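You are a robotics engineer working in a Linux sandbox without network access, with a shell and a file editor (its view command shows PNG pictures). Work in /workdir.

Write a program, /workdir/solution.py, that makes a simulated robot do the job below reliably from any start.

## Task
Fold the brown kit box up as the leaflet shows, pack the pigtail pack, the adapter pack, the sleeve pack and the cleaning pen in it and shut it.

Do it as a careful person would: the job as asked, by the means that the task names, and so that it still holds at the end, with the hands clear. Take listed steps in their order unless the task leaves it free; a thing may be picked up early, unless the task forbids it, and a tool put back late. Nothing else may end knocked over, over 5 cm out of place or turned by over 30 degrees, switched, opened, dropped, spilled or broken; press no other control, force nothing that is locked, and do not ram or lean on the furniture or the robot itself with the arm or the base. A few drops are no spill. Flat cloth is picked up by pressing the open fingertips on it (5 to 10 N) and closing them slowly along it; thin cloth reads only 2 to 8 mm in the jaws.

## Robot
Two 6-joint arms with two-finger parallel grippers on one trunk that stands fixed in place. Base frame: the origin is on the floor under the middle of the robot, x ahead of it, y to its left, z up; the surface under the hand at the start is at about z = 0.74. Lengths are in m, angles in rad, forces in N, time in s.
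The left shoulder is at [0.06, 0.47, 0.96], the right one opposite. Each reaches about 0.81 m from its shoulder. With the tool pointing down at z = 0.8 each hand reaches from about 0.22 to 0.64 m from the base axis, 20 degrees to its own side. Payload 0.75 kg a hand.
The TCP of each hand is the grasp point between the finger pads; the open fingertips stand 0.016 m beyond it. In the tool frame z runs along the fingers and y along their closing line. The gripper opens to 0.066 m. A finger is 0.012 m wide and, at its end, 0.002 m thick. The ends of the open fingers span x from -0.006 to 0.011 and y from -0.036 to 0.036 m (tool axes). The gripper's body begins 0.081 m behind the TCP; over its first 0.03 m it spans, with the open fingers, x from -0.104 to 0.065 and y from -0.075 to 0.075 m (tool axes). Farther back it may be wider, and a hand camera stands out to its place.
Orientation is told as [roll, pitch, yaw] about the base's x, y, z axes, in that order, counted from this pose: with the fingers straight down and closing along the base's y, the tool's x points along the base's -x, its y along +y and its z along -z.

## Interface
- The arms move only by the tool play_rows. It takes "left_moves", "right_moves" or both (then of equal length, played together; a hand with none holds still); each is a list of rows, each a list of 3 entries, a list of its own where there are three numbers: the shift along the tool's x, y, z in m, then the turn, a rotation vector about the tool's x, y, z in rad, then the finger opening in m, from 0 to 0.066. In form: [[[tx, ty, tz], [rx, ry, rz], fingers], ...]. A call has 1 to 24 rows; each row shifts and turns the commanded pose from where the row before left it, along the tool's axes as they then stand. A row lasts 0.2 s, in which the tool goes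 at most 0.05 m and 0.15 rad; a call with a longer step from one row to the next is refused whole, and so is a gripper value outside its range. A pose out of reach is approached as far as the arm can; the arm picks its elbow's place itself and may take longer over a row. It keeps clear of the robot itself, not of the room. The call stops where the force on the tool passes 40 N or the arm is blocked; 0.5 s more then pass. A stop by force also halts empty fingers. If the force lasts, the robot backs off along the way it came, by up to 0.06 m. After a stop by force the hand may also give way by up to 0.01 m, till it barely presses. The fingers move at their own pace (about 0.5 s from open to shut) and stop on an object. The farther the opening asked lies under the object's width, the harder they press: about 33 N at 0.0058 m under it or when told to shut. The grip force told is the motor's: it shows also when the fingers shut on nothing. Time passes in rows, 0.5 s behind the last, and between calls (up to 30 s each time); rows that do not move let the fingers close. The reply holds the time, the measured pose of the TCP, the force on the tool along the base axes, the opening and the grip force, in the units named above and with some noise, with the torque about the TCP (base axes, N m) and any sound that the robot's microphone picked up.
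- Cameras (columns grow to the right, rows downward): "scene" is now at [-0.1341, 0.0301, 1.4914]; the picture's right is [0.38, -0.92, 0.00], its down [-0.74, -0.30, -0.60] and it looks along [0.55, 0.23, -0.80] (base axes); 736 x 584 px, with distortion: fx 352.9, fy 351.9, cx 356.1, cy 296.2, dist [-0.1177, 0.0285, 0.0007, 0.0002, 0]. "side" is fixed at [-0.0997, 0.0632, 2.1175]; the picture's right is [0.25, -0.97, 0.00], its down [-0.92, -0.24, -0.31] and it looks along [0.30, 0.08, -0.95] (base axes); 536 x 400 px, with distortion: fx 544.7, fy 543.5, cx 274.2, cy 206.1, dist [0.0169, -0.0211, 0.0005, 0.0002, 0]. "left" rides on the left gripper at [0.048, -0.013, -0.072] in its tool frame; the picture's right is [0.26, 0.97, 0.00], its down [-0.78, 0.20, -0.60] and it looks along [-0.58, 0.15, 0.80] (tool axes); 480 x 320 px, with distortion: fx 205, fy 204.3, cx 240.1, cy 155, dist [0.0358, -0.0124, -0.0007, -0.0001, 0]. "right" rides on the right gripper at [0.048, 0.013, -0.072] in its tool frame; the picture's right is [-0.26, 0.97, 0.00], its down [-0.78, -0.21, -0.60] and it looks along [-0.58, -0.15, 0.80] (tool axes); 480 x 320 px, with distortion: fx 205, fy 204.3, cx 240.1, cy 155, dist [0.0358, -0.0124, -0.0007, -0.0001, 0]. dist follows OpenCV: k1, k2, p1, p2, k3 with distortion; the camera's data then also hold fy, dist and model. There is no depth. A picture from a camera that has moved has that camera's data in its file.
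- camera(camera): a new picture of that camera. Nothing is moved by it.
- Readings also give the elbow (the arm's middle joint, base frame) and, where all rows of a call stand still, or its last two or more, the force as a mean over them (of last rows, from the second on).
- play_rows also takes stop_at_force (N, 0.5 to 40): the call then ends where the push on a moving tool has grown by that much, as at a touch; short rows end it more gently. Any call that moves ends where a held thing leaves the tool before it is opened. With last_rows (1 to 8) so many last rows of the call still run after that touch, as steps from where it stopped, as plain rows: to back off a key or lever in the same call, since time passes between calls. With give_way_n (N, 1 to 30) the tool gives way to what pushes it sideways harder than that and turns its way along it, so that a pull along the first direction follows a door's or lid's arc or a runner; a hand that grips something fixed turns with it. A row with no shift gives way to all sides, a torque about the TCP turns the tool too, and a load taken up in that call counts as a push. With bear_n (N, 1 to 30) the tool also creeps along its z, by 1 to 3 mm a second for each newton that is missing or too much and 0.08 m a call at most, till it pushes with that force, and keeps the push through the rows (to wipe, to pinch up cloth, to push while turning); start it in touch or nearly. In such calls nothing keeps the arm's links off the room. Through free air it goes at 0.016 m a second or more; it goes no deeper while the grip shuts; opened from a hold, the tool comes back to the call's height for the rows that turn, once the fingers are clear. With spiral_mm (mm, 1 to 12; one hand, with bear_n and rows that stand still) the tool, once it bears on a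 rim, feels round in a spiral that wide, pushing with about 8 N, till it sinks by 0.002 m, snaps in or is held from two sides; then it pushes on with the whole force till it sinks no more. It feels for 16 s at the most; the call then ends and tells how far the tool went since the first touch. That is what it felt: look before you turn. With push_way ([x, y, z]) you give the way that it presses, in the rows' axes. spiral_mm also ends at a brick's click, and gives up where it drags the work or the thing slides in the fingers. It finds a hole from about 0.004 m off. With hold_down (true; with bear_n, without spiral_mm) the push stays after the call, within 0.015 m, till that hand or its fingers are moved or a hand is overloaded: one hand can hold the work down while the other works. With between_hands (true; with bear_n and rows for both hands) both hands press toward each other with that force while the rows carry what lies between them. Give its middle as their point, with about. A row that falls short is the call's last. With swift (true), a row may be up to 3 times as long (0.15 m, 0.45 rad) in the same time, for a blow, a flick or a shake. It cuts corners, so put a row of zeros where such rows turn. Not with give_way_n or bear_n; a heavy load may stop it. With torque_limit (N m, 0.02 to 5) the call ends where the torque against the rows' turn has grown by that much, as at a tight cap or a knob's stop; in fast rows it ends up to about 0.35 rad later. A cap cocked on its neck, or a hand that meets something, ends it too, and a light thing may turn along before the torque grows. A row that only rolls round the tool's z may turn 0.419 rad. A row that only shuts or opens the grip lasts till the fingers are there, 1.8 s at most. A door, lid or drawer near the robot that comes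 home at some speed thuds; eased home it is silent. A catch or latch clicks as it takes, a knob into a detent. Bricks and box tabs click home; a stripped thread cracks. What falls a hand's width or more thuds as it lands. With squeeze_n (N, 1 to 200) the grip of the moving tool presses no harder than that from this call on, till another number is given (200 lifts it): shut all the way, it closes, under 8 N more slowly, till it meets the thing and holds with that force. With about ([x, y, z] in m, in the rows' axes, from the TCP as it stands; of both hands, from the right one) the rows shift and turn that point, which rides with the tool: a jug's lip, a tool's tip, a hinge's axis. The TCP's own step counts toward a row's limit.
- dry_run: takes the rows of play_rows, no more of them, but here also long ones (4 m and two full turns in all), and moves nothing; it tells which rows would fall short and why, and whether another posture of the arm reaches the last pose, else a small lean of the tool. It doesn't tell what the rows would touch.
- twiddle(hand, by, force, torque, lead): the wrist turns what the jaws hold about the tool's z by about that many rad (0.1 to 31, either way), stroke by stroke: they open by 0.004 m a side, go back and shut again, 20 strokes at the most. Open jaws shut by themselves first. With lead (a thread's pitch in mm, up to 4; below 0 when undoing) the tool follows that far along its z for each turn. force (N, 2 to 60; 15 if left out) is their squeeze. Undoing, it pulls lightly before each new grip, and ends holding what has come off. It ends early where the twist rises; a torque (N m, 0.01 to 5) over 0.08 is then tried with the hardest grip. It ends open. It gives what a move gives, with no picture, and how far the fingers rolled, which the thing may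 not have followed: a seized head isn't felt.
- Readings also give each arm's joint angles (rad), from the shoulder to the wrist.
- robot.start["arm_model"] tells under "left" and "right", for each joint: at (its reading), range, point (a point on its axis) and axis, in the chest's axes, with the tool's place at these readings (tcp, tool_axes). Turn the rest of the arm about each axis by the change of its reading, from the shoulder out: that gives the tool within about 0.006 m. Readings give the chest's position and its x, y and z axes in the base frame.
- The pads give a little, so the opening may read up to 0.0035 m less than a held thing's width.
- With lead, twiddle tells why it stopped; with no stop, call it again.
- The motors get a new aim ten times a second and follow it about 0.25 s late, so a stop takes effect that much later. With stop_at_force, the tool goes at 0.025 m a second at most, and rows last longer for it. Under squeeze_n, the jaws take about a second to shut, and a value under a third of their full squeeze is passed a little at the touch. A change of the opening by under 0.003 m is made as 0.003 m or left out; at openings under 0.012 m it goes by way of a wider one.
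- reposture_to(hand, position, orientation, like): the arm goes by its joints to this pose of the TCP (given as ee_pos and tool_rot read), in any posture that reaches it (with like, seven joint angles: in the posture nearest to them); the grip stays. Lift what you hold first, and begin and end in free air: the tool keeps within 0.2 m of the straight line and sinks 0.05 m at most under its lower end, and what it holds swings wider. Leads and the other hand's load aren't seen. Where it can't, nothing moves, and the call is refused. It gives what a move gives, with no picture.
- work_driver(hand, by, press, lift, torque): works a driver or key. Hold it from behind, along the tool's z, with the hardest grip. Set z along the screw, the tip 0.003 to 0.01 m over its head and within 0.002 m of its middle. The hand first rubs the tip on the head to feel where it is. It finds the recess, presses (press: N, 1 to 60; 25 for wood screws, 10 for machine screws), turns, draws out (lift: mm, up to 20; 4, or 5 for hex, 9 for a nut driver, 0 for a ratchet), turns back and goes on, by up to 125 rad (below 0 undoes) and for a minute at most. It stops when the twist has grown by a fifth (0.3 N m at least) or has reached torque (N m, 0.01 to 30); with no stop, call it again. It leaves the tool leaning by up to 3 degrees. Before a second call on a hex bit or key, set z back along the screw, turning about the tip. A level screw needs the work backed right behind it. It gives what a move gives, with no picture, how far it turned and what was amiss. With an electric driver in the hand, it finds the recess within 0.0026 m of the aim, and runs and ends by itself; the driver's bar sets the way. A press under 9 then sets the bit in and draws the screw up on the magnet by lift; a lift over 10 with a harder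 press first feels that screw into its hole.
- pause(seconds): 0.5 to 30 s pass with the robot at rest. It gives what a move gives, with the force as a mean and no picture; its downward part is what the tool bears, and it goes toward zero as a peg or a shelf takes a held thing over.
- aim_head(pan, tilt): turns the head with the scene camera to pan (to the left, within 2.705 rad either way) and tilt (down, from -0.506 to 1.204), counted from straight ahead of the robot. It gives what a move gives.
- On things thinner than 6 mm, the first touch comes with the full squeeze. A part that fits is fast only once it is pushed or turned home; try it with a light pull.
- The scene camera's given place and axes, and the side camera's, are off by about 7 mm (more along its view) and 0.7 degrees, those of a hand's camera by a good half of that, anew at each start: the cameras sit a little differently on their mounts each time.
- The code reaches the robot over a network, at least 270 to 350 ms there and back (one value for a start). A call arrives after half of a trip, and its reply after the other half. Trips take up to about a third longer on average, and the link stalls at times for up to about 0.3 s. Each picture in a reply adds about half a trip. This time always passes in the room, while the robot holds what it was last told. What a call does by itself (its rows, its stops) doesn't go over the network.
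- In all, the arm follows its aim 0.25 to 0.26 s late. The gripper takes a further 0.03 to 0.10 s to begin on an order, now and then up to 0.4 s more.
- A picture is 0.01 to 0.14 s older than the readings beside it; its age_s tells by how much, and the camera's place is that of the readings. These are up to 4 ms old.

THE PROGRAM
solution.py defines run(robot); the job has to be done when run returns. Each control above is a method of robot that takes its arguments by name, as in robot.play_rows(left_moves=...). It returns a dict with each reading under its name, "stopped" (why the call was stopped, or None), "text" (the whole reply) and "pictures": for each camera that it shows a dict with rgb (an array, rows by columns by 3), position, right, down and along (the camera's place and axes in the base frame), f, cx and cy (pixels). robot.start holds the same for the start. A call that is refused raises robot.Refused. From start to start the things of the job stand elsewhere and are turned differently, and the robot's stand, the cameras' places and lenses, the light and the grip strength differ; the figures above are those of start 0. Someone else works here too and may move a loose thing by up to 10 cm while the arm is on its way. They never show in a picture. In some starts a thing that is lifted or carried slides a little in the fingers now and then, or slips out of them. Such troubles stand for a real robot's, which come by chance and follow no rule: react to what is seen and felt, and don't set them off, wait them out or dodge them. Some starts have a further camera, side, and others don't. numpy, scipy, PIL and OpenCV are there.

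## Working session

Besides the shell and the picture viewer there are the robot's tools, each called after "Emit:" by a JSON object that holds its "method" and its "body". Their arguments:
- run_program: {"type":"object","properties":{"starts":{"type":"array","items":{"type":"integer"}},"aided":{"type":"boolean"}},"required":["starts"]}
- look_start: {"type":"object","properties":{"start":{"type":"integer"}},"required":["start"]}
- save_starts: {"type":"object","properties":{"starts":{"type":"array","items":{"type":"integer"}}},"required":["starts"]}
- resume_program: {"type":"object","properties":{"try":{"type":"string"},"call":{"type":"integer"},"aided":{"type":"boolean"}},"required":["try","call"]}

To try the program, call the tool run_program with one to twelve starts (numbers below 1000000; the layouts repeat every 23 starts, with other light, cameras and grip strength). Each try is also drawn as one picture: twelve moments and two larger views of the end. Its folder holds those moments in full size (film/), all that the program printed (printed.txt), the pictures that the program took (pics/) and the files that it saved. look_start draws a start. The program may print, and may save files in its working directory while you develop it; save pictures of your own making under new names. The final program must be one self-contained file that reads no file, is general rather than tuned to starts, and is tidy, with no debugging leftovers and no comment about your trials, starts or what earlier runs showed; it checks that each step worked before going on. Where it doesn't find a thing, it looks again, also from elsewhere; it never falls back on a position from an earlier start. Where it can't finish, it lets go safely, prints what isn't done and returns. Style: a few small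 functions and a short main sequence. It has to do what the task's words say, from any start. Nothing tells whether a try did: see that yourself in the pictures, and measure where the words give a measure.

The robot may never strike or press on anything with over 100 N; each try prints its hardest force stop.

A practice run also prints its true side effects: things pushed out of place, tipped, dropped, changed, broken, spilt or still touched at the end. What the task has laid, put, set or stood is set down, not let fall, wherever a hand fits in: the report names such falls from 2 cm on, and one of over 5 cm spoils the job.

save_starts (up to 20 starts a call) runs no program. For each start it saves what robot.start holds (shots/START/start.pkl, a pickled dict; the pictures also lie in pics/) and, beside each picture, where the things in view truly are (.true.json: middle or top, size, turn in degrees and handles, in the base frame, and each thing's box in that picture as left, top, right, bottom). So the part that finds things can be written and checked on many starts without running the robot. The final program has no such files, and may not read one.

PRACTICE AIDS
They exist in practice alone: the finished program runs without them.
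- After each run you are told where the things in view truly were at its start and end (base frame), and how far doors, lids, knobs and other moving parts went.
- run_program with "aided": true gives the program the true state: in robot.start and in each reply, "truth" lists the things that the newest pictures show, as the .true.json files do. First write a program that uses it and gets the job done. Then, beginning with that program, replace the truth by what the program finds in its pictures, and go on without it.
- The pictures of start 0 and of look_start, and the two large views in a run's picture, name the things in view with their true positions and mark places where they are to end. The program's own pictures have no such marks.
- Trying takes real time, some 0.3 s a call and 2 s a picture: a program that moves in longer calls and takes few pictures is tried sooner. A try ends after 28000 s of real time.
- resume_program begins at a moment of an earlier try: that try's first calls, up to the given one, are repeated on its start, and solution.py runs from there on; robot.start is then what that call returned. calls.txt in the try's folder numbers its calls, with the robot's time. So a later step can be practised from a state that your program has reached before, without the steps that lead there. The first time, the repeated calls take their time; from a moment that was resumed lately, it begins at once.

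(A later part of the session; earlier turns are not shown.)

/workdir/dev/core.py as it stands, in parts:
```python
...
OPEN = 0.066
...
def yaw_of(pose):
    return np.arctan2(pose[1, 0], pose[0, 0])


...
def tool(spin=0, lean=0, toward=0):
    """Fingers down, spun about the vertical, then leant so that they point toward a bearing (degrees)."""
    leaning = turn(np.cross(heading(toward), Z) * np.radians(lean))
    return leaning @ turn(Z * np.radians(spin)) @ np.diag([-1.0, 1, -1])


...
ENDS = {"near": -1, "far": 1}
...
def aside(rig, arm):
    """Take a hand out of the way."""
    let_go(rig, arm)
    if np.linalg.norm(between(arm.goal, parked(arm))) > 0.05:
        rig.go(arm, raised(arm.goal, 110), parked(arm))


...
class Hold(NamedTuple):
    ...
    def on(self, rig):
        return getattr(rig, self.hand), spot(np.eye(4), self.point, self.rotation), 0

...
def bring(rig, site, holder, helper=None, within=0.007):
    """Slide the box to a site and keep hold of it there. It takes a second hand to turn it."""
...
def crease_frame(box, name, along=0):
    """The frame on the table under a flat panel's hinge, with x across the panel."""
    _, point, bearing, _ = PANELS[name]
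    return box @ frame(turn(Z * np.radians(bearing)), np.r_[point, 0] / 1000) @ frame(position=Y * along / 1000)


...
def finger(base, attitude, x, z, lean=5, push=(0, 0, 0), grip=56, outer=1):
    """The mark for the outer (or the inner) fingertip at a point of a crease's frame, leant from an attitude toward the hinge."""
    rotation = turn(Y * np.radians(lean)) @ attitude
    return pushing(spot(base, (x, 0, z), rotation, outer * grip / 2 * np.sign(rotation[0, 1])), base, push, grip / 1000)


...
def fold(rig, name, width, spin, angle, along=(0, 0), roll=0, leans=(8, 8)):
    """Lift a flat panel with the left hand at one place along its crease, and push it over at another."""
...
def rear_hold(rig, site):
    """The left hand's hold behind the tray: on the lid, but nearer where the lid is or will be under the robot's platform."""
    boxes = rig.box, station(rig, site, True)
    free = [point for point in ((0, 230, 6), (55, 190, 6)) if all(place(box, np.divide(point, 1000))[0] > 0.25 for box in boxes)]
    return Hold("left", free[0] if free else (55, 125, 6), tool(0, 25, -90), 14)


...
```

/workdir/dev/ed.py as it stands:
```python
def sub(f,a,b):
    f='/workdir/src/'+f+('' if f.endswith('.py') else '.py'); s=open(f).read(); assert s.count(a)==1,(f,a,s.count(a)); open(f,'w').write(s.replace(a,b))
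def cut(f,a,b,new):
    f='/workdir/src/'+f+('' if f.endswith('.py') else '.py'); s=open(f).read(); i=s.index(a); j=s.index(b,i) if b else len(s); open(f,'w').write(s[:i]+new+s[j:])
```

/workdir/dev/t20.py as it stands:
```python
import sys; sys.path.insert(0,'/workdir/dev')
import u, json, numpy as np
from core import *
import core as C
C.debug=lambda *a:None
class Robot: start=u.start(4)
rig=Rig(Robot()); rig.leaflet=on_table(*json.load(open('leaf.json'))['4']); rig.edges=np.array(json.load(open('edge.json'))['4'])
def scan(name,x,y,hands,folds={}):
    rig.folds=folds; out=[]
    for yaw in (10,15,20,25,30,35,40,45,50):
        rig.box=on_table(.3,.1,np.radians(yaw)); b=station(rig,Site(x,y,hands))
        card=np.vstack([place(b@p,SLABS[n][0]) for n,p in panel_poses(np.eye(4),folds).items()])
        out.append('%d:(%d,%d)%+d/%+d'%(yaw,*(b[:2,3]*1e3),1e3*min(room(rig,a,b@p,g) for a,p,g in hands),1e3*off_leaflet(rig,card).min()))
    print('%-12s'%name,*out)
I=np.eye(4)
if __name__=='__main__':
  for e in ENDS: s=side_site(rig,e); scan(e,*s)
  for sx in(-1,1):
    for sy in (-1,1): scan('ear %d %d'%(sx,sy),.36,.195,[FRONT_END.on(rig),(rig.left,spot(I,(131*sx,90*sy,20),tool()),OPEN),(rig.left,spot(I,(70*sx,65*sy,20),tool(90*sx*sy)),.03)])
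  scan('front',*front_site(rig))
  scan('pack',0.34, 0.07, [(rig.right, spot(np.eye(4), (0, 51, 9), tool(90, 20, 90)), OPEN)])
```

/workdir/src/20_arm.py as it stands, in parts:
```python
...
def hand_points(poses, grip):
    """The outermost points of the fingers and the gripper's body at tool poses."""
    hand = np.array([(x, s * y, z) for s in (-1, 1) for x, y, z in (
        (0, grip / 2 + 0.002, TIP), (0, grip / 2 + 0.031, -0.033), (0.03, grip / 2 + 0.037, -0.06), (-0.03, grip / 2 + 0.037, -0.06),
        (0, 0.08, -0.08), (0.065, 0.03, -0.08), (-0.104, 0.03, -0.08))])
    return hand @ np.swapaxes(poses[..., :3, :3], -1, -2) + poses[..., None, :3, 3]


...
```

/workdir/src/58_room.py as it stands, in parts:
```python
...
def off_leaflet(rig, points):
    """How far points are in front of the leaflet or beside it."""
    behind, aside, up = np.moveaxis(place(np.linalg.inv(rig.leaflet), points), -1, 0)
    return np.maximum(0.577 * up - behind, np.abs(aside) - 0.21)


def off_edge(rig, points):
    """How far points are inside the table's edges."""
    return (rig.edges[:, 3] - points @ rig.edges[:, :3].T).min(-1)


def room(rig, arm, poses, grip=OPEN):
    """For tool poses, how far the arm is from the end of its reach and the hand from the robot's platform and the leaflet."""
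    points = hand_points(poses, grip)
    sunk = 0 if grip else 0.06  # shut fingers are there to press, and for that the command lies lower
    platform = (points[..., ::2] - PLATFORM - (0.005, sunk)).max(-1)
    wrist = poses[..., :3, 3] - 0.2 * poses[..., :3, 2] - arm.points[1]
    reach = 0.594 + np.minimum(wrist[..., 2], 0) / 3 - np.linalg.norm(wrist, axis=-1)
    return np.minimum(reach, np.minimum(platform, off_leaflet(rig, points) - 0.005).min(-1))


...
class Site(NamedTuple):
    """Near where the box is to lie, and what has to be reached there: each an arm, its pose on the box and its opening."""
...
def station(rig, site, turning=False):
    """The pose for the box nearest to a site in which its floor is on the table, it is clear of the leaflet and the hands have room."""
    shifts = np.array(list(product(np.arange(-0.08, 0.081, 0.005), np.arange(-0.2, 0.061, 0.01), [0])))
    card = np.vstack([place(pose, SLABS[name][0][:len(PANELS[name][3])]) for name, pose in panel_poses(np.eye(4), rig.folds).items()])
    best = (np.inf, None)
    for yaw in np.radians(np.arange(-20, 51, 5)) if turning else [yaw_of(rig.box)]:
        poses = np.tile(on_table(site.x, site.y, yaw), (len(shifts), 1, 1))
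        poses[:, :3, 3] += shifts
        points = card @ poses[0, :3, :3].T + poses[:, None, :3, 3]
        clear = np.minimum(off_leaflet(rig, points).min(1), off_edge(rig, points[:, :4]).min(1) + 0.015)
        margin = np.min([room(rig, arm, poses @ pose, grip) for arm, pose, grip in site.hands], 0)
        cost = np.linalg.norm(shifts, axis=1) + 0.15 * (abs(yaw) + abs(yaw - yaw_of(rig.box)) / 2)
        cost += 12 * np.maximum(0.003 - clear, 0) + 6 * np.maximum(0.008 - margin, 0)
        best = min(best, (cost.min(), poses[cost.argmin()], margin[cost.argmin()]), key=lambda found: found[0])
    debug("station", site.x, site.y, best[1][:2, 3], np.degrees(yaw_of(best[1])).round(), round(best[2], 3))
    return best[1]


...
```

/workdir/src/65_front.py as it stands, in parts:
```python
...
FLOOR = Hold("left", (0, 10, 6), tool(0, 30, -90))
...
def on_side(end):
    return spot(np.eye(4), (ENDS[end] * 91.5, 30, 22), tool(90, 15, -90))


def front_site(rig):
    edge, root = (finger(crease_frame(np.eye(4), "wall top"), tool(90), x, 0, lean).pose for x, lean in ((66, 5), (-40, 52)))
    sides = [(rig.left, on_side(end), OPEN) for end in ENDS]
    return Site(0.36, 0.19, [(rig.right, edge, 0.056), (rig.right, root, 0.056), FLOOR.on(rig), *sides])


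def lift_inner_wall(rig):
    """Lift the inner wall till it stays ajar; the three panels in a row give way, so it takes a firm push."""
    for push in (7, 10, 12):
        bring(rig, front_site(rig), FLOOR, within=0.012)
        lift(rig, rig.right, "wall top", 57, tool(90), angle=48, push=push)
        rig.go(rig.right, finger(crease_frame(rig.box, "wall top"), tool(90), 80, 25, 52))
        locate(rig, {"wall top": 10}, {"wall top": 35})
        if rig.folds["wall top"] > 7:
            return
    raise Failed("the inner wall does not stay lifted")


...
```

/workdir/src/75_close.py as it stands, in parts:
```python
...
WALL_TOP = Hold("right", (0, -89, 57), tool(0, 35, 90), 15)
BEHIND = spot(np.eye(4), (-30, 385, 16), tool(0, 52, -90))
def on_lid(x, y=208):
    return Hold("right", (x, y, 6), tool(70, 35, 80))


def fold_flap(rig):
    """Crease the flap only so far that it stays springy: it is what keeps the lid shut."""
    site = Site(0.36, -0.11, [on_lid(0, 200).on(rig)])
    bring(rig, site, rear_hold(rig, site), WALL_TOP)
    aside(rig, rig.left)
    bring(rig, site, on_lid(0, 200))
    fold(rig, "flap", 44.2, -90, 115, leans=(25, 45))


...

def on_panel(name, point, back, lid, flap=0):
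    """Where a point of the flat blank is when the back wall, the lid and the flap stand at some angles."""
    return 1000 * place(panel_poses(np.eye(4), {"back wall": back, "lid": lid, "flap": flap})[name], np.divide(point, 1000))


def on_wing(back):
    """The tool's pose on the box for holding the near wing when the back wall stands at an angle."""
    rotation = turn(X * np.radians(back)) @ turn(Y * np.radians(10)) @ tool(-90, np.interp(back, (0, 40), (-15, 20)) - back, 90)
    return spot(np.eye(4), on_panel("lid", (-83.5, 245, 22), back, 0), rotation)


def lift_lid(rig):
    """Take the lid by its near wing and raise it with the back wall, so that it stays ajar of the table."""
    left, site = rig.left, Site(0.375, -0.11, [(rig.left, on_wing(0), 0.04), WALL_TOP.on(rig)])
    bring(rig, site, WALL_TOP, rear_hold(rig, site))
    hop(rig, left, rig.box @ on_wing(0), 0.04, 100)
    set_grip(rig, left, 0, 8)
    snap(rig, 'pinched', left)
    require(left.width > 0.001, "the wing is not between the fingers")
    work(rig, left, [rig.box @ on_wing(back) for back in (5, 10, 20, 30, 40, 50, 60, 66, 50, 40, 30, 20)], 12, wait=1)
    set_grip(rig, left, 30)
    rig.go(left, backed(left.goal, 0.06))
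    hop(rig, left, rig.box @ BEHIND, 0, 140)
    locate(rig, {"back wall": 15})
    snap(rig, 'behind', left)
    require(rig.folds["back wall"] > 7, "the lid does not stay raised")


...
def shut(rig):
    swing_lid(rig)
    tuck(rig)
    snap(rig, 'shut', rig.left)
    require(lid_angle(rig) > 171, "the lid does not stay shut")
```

```bash
cd /workdir/dev; python3 - <<'E'
from ed import *
cut('65_front.py','def front_site(','def lift_inner_wall(','''def front_site(rig):
    front = [(rig.right, finger(crease_frame(np.eye(4), "wall top"), tool(90), x, 0, lean).pose, 0.056) for x, lean in ((66, 5), (70, 52), (-40, 52))]
    return Site(0.36, 0.19, [FLOOR.on(rig), *front, *((rig.left, on_side(end), OPEN) for end in ENDS)])


''')
sub('58_room.py','0.15 * (abs(yaw) + abs(yaw - yaw_of(rig.box)) / 2)','0.5 * abs(yaw) + 0.08 * abs(yaw - yaw_of(rig.box))')
sub('58_room.py','np.arange(-0.2, 0.061, 0.01)','np.arange(-0.22, 0.061, 0.01)')
E
cd ..; ./mk.py; python3 dev/fake.py -v 4 | grep -v "pressed\|lag" | uniq | cut -c1-230; cd dev; python3 t20.py | grep front
```

```text
station 0.345 0.195 [0.29  0.065] 20.0 0.077
station 0.399 0.195 [ 0.399 -0.025] 15.0 0.008
station 0.36 0.19 [ 0.37 -0.01] 15.0 0.01
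items {'pig': array([0.601, 0.156, 2.758]), 'ada': array([ 0.544, -0.006,  3.107]), 'sle': array([ 0.568, -0.161,  2.025]), 'cle': array([ 0.45 , -0.175, -1.274])}
blocking [(np.float64(-0.105), 'cleaning pen'), (np.float64(-0.055), 'adapter pack'), (np.float64(-0.029), 'sleeve pack')] [('cleaning pen', array([ 0.62, -0.06])), ('adapter pack', array([ 0.62, -0.03])), ('sleeve pack', array([ 
items {'pig': array([0.601, 0.156, 2.758]), 'ada': array([ 0.544, -0.006,  3.107]), 'sle': array([ 0.568, -0.161,  2.025]), 'cle': array([ 0.407, -0.15 , -1.274])}
blocking [(np.float64(-0.104), 'cleaning pen'), (np.float64(-0.055), 'adapter pack'), (np.float64(-0.029), 'sleeve pack')] [('cleaning pen', array([ 0.62, -0.06])), ('adapter pack', array([ 0.62, -0.03])), ('sleeve pack', array([ 
items {'pig': array([0.601, 0.156, 2.758]), 'ada': array([ 0.544, -0.006,  3.107]), 'sle': array([ 0.568, -0.161,  2.025]), 'cle': array([ 0.363, -0.125, -1.274])}
blocking [(np.float64(-0.112), 'cleaning pen'), (np.float64(-0.055), 'adapter pack'), (np.float64(-0.029), 'sleeve pack')] [('cleaning pen', array([ 0.62, -0.06])), ('adapter pack', array([ 0.62, -0.03])), ('sleeve pack', array([ 
items {'pig': array([0.601, 0.156, 2.758]), 'ada': array([ 0.544, -0.006,  3.107]), 'sle': array([ 0.568, -0.161,  2.025]), 'cle': array([ 0.412, -0.138, -1.274])}
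blocking [(np.float64(-0.109), 'cleaning pen'), (np.float64(-0.055), 'adapter pack'), (np.float64(-0.029), 'sleeve pack')] [('cleaning pen', array([ 0.62, -0.06])), ('adapter pack', array([ 0.62, -0.03])), ('sleeve pack', array([ 
items {'pig': array([0.601, 0.156, 2.758]), 'ada': array([ 0.544, -0.006,  3.107]), 'sle': array([ 0.568, -0.161,  2.025]), 'cle': array([ 0.363, -0.125, -1.274])}
blocking [(np.float64(-0.112), 'cleaning pen'), (np.float64(-0.055), 'adapter pack'), (np.float64(-0.029), 'sleeve pack')] [('cleaning pen', array([ 0.62, -0.06])), ('adapter pack', array([ 0.62, -0.03])), ('sleeve pack', array([ 
items {'pig': array([0.601, 0.156, 2.758]), 'ada': array([ 0.544, -0.006,  3.107]), 'sle': array([ 0.568, -0.161,  2.025]), 'cle': array([ 0.412, -0.138, -1.274])}
blocking [(np.float64(-0.109), 'cleaning pen'), (np.float64(-0.055), 'adapter pack'), (np.float64(-0.029), 'sleeve pack')] [('cleaning pen', array([ 0.62, -0.06])), ('adapter pack', array([ 0.62, -0.03])), ('sleeve pack', array([ 
items {'pig': array([0.601, 0.156, 2.758]), 'ada': array([ 0.544, -0.006,  3.107]), 'sle': array([ 0.568, -0.161,  2.025]), 'cle': array([ 0.363, -0.125, -1.274])}
blocking [(np.float64(-0.112), 'cleaning pen'), (np.float64(-0.055), 'adapter pack'), (np.float64(-0.029), 'sleeve pack')] [('cleaning pen', array([ 0.62, -0.06])), ('adapter pack', array([ 0.62, -0.03])), ('sleeve pack', array([ 
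items {'pig': array([0.601, 0.156, 2.758]), 'ada': array([ 0.544, -0.006,  3.107]), 'sle': array([ 0.568, -0.161,  2.025]), 'cle': array([ 0.412, -0.138, -1.274])}
blocking [(np.float64(-0.109), 'cleaning pen'), (np.float64(-0.055), 'adapter pack'), (np.float64(-0.029), 'sleeve pack')] [('cleaning pen', array([ 0.62, -0.06])), ('adapter pack', array([ 0.62, -0.03])), ('sleeve pack', array([ 
items {'pig': array([0.601, 0.156, 2.758]), 'ada': array([ 0.544, -0.006,  3.107]), 'sle': array([ 0.568, -0.161,  2.025]), 'cle': array([ 0.363, -0.125, -1.274])}
station 0.345 0.195 [0.29  0.065] 20.0 0.077
station 0.399 0.195 [ 0.399 -0.025] 15.0 0.008
station 0.36 0.195 [0.33  0.025] 15.0 -0.0
station 0.36 0.195 [0.285 0.065] 15.0 0.002
station 0.36 0.195 [0.28  0.075] 20.0 0.02
station 0.36 0.195 [ 0.395 -0.015] 20.0 0.007
station 0.36 0.195 [ 0.385 -0.015] 15.0 0.007
station 0.36 0.195 [0.34  0.015] 15.0 0.085
station 0.36 0.19 [ 0.37 -0.01] 15.0 0.01
   squeezed -2 0.010000000000000002 5
station 0.34 0.07 [0.335 0.02 ] 15.0 0.046
items {'pig': array([0.601, 0.156, 2.758]), 'ada': array([ 0.544, -0.006,  3.107]), 'sle': array([ 0.568, -0.161,  2.025]), 'cle': array([ 0.363, -0.125, -1.274])}
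station 0.34 0.07 [0.335 0.02 ] 15.0 0.046
station 0.36 -0.11 [ 0.435 -0.09 ] 5.0 0.008
station 0.36 -0.11 [ 0.435 -0.09 ] 5.0 0.005
station 0.388 -0.11 [ 0.453 -0.11 ] 5.0 -0.018
station 0.375 -0.11 [ 0.43 -0.08] 0.0 0.104
layout 4 about 983 s draw-cle draw-cle draw-cle draw-cle draw-cle draw-cle draw-cle draw-cle pigL adaR cleR sleR (17 s)
    0.229 WRIST r+l slide:1151<bring:1169<place_blank:1289
    0.242 WRIST r+l slide:1156<bring:1169<place_blank:1289
    0.232 WRIST l let_go:1051<aside:1077<bring:1170<place_blank:1289
    0.254 WRIST l hop:1059<hold:1127<bring:1168<raise_side:1294
    0.252 WRIST l press:1117<hold:1129<bring:1168<raise_side:1294
    0.235 WRIST l press:1119<hold:1129<bring:1168<raise_side:1294
    0.234 WRIST r+l slide:1151<bring:1169<raise_side:1294
    0.265 WRIST l press:1117<hold:1129<bring:1168<fold_ears:1334
    0.245 WRIST l press:1119<hold:1129<bring:1168<fold_ears:1334
    0.239 WRIST r+l slide:1151<bring:1169<fold_ears:1334
    0.248 WRIST r+l slide:1156<bring:1169<fold_ears:1334
    0.254 WRIST l let_go:1051<aside:1077<bring:1170<fold_ears:1334
    0.278 WRIST l aside:1079<bring:1170<fold_ears:1334
    0.259 WRIST l hop:1059<hold:1127<bring:1168<fold_ears:1334
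    0.296 WRIST l hop:1059<hold:1127<bring:1165<lift_inner_wall:1363<crease_wall_top:1391
    0.272 WRIST l press:1117<hold:1129<bring:1165<lift_inner_wall:1363<crease_wall_top:1391
    0.298 WRIST l press:1119<hold:1129<bring:1165<lift_inner_wall:1363<crease_wall_top:1391
    0.297 WRIST l slide:1151<bring:1172<lift_inner_wall:1363<crease_wall_top:1391
    0.284 WRIST l hop:1059<hold:1127<bring:1165<pack_one:1679<pack:1697
    0.263 WRIST l press:1117<hold:1129<bring:1165<pack_one:1679<pack:1697
    0.254 WRIST l press:1119<hold:1129<bring:1165<pack_one:1679<pack:1697
    0.242 WRIST l slide:1151<bring:1172<pack_one:1679<pack:1697
    0.245 WRIST l slide:1156<bring:1172<pack_one:1679<pack:1697
    0.249 WRIST l let_go:1051<aside:1077<find_items:1517<pack_one:1682<pack:1697
    0.267 WRIST l hop:1059<hold:1127<bring:1165<fold_flap:1718
    0.257 WRIST l press:1117<hold:1129<bring:1165<fold_flap:1718
    0.241 WRIST l press:1119<hold:1129<bring:1165<fold_flap:1718
    0.242 WRIST l+r slide:1151<bring:1169<fold_flap:1718
    -0.008 LEAFLET l push_over:1240<pushed:1254<fold:1262<fold_wing:1729
    0.3 WRIST r press:1117<hold:1129<bring:1165<fold_wing:1728
    0.0 LIMIT r brace:1136<lift:1216<fold:1260<fold_wing:1729
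    0.002 GAP l stroke:1202<lift:1220<fold:1260<fold_wing:1729
    0.003 GAP l stroke:1206<lift:1220<fold:1260<fold_wing:1729
    0.007 GAP l stroke:1209<lift:1220<fold:1260<fold_wing:1729
    -0.001 GAP l push_over:1244<pushed:1254<fold:1262<fold_wing:1729
    -0.001 GAP l push_over:1247<pushed:1254<fold:1262<fold_wing:1729
    -0.013 LEAFLET l hop:1058<lift_lid:1754
    -0.075 LEAFLET l hop:1059<lift_lid:1754
    -0.075 LEAFLET r let_go:1051<swing_lid:1782<shut:1843
    -0.075 LEAFLET r swing_lid:1784<shut:1843
    -0.075 LEAFLET r press:1117<swing_lid:1785<shut:1843
    -0.075 LEAFLET r press:1119<swing_lid:1785<shut:1843
    -0.067 LEAFLET l swing_lid:1786<shut:1843
front        10:(380,-30)+21/+0 15:(370,-9)+10/+6 20:(370,10)+9/+4 25:(370,30)+10/+3 30:(370,50)+6/+4 35:(375,30)+6/+37 40:(310,140)-21/+5 45:(300,100)-21/+66 50:(295,50)-21/+134
```

```bash
cd /workdir/dev; python3 - <<'E'
from ed import *
sub('58_room.py','0.5 * abs(yaw) + 0.08 * abs(yaw - yaw_of(rig.box))','0.15 * (abs(yaw) + abs(yaw - yaw_of(rig.box)) / 2)')
sub('58_room.py','np.arange(-20, 51, 5)','np.arange(-20, 31, 5)')
sub('58_room.py','np.arange(-0.08, 0.081, 0.005)','np.arange(-0.08, 0.101, 0.005)')
sub('58_room.py','''    return np.minimum(reach, np.minimum(platform, off_leaflet(rig, points) - 0.005).min(-1))''','''    return np.min([reach, platform.min(-1), off_leaflet(rig, points).min(-1) - 0.005, off_edge(rig, points[..., 0, :]) + 0.01], 0)''')
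sub('58_room.py','''how far the arm is from the end of its reach and the hand from the robot's platform and the leaflet.''','''how far the arm is from the end of its reach and the hand from the robot's platform, the leaflet and the table's edge.''')
sub('20_arm.py','(-0.104, 0.03, -0.08))])','(-0.104, 0.03, -0.08), (0, 0.04, -0.2))])')
sub('20_arm.py','''of the fingers and the gripper's body at tool poses''','''of the fingers, the gripper's body and the wrist at tool poses''')
cut('75_close.py','def fold_flap(','def on_panel(','''def wing_site(rig, end):
    s = ENDS[end]
    edge = finger(crease_frame(np.eye(4), end + " wing", 10 * s), tool(90 * s), 51, 0).pose
    return Site(0.374 - 0.014 * s, -0.11, [(rig.left, edge, 0.056), on_lid(-35 * s).on(rig)])


def fold_flap(rig):
    """Crease the flap only so far that it stays springy: it is what keeps the lid shut."""
    site = Site(0.36, -0.11, [on_lid(0, 200).on(rig), (rig.left, BEHIND, 0), *wing_site(rig, "near").hands])
    bring(rig, site, rear_hold(rig, site), WALL_TOP)
    aside(rig, rig.left)
    bring(rig, site, on_lid(0, 200))
    fold(rig, "flap", 44.2, -90, 115, leans=(25, 45))


def fold_wing(rig, end):
    """Fold a wing flat onto the lid, so that it springs back no further than upright."""
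    s = ENDS[end]
    bring(rig, wing_site(rig, end), on_lid(-35 * s))
    fold(rig, end + " wing", 43.2, 90 * s, 178, (10 * s, 22 * s), 12)


''')
sub('75_close.py','[(rig.left, on_wing(0), 0.04), WALL_TOP.on(rig)]','[(rig.left, on_wing(0), 0.04), (rig.left, BEHIND, 0), WALL_TOP.on(rig)]')
E
cd ..; ./mk.py; python3 dev/fake.py -v 4 | grep -v "pressed\|lag\|^items" | uniq | cut -c1-230
```

```text
station 0.345 0.195 [0.28  0.115] 30.0 0.079
station 0.399 0.195 [0.394 0.035] 30.0 0.011
station 0.36 0.19 [0.37 0.05] 30.0 0.007
blocking [(np.float64(-0.075), 'adapter pack'), (np.float64(-0.073), 'cleaning pen'), (np.float64(-0.014), 'sleeve pack')] [('adapter pack', array([ 0.53 , -0.255])), ('cleaning pen', array([ 0.515, -0.24 ])), ('sleeve pack', arra
blocking [(np.float64(-0.073), 'cleaning pen'), (np.float64(-0.014), 'sleeve pack')] [('cleaning pen', array([0.62, 0.06])), ('sleeve pack', array([ 0.605, -0.165]))]
blocking [(np.float64(-0.057), 'cleaning pen'), (np.float64(-0.014), 'sleeve pack')] [('cleaning pen', array([0.62, 0.06])), ('sleeve pack', array([ 0.605, -0.165]))]
blocking [(np.float64(-0.079), 'cleaning pen'), (np.float64(-0.014), 'sleeve pack')] [('cleaning pen', array([0.62, 0.06])), ('sleeve pack', array([ 0.605, -0.165]))]
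blocking [(np.float64(-0.014), 'sleeve pack')] [('sleeve pack', array([ 0.605, -0.165]))]
blocking [] []
station 0.345 0.195 [0.28  0.115] 30.0 0.079
station 0.345 0.195 [0.27  0.175] 32.0 0.03
station 0.345 0.195 [0.28  0.115] 30.0 0.079
station 0.345 0.195 [0.27  0.175] 32.0 0.03
station 0.345 0.195 [0.28  0.115] 30.0 0.079
station 0.345 0.195 [0.27  0.175] 32.0 0.03
station 0.399 0.195 [0.394 0.035] 30.0 0.011
station 0.399 0.195 [0.394 0.045] 32.0 0.01
station 0.399 0.195 [0.394 0.035] 30.0 0.011
station 0.399 0.195 [0.394 0.045] 32.0 0.01
station 0.36 0.195 [0.335 0.085] 32.0 0.015
station 0.36 0.195 [0.335 0.075] 30.0 0.005
station 0.36 0.195 [0.335 0.085] 32.0 0.015
station 0.36 0.195 [0.335 0.075] 30.0 0.005
station 0.36 0.195 [0.335 0.085] 32.0 0.015
station 0.36 0.195 [0.305 0.105] 32.0 0.045
station 0.36 0.195 [0.29  0.105] 30.0 0.052
station 0.36 0.195 [0.305 0.105] 32.0 0.045
station 0.36 0.195 [0.29  0.105] 30.0 0.052
station 0.36 0.195 [0.305 0.105] 32.0 0.045
station 0.36 0.195 [0.42  0.025] 32.0 0.01
station 0.36 0.195 [0.42  0.015] 30.0 0.01
station 0.36 0.195 [0.42  0.025] 32.0 0.01
station 0.36 0.195 [0.42  0.015] 30.0 0.01
station 0.36 0.195 [0.42  0.025] 32.0 0.01
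station 0.36 0.195 [0.305 0.105] 32.0 0.039
station 0.36 0.195 [0.29  0.105] 30.0 0.047
station 0.36 0.195 [0.305 0.105] 32.0 0.039
station 0.36 0.195 [0.29  0.105] 30.0 0.047
station 0.36 0.195 [0.305 0.105] 32.0 0.039
station 0.36 0.19 [0.375 0.05 ] 32.0 0.01
   squeezed -2 0.010000000000000002 5
station 0.34 0.07 [0.33 0.06] 32.0 0.008
station 0.34 0.07 [0.325 0.06 ] 25.0 0.013
station 0.34 0.07 [0.33 0.06] 32.0 0.008
station 0.36 -0.11 [ 0.46 -0.13] 20.0 0.006
station 0.36 -0.11 [ 0.415 -0.08 ] 20.0 0.051
station 0.388 -0.11 [ 0.463 -0.13 ] 20.0 0.006
station 0.375 -0.11 [ 0.445 -0.11 ] 20.0 0.012
FAILED raise the lid the left hand does not reach [ 0.319 -0.002  0.9  ]
layout 4 about 884 s adaR draw-cle draw-cle cleL sleR pigL draw-cle draw-cle draw-cle draw-cle cleR sleR adaR (16 s)
    0.184 WRIST l slide:1151<bring:1172<lift_inner_wall:1363<crease_wall_top:1391
    0.201 WRIST l slide:1156<bring:1172<lift_inner_wall:1363<crease_wall_top:1391
    0.175 WRIST l brace:1135<lift:1216<lift_inner_wall:1364<crease_wall_top:1391
    0.18 WRIST l brace:1136<lift:1216<lift_inner_wall:1364<crease_wall_top:1391
    0.149 WRIST l let_go:1051<crease_wall_top:1392
    0.174 WRIST l crease_wall_top:1393
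    0.18 WRIST l press:1117<crease_wall_top:1394
    0.23 WRIST l press:1119<crease_wall_top:1394
    0.18 WRIST l let_go:1051<hop:1056<hold:1127<bring:1165<lock_front:1485
    0.26 WRIST l hop:1057<hold:1127<bring:1165<lock_front:1485
    0.18 WRIST l hop:1059<hold:1127<bring:1165<lock_front:1485
    0.149 WRIST l press:1117<hold:1129<bring:1165<lock_front:1485
    0.19 WRIST l press:1119<hold:1129<bring:1165<lock_front:1485
    0.182 WRIST l brace:1135<lift:1216<raise_front:1421<lock_front:1486
    0.187 WRIST l brace:1136<lift:1216<raise_front:1421<lock_front:1486
    0.149 WRIST l let_go:1051<hop:1056<pinch_side:1435<lock_front:1488
    0.26 WRIST l hop:1057<pinch_side:1435<lock_front:1488
    0.163 WRIST l hop:1059<hold:1127<bring:1165<pack_one:1679<pack:1697
    0.161 WRIST l press:1117<hold:1129<bring:1165<pack_one:1679<pack:1697
    0.147 WRIST l press:1119<hold:1129<bring:1165<pack_one:1679<pack:1697
    0.148 WRIST l slide:1151<bring:1172<pack_one:1679<pack:1697
    0.157 WRIST l slide:1156<bring:1172<pack_one:1679<pack:1697
    0.164 WRIST l let_go:1051<aside:1077<find_items:1517<pack_one:1682<pack:1697
    0.132 WRIST l aside:1079<find_items:1517<pack_one:1682<pack:1697
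    0.22 WRIST r draw_nearer:1616<draw2:52<move_item:1624<pack_one:1685<pack:1697
    0.184 WRIST r let_go:1051<aside:1077<draw_nearer:1618<draw2:52<move_item:1624<pack_one:1685<pack:1697
    0.249 WRIST r aside:1079<draw_nearer:1618<draw2:52<move_item:1624<pack_one:1685<pack:1697
    0.249 WRIST l hop:1058<hold:1127<bring:1165<fold_flap:1724
    0.129 WRIST l hop:1059<hold:1127<bring:1165<fold_flap:1724
    0.169 WRIST l press:1117<hold:1129<bring:1165<fold_flap:1724
    0.153 WRIST l press:1119<hold:1129<bring:1165<fold_flap:1724
    0.129 WRIST l+r slide:1151<bring:1169<fold_flap:1724
    0.261 WRIST l push_over:1240<pushed:1254<fold:1262<fold_flap:1727
    0.298 WRIST l push_over:1247<pushed:1254<fold:1262<fold_flap:1727
    0.002 LIMIT r press:1119<hold:1129<bring:1165<fold_wing:1733
    0.001 LIMIT r slide:1151<bring:1172<fold_wing:1733
```

```bash
cd /workdir; ls; ls old | tail -5; wc src/*.py; diff -rq src old/src_118
```

```text
dev
mk.py
old
pics
runs
shots
solution.py
src
start0
solution_118.py
src_079
src_098
src_102
src_118
   56   514  4587 src/05_debug.py
  101   290  2406 src/10_geom.py
  260  1635 12896 src/20_arm.py
   53   334  2766 src/30_view.py
  142  1065  7984 src/40_blank.py
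  139  1059  7912 src/45_box.py
   57   295  2333 src/50_survey.py
  132  1136  8421 src/55_items.py
   72   514  3814 src/58_room.py
  164   898  6895 src/59_moves.py
  166  1236  8710 src/60_fold.py
  154   914  6710 src/65_front.py
  206  1350 10027 src/70_pack.py
  149   951  6891 src/75_close.py
   40   151  1369 src/80_main.py
 1891 12342 93721 total
Files src/10_geom.py and old/src_118/10_geom.py differ
Files src/20_arm.py and old/src_118/20_arm.py differ
Files src/50_survey.py and old/src_118/50_survey.py differ
Files src/55_items.py and old/src_118/55_items.py differ
Files src/58_room.py and old/src_118/58_room.py differ
Files src/59_moves.py and old/src_118/59_moves.py differ
Files src/60_fold.py and old/src_118/60_fold.py differ
Files src/65_front.py and old/src_118/65_front.py differ
Files src/70_pack.py and old/src_118/70_pack.py differ
Files src/75_close.py and old/src_118/75_close.py differ
```

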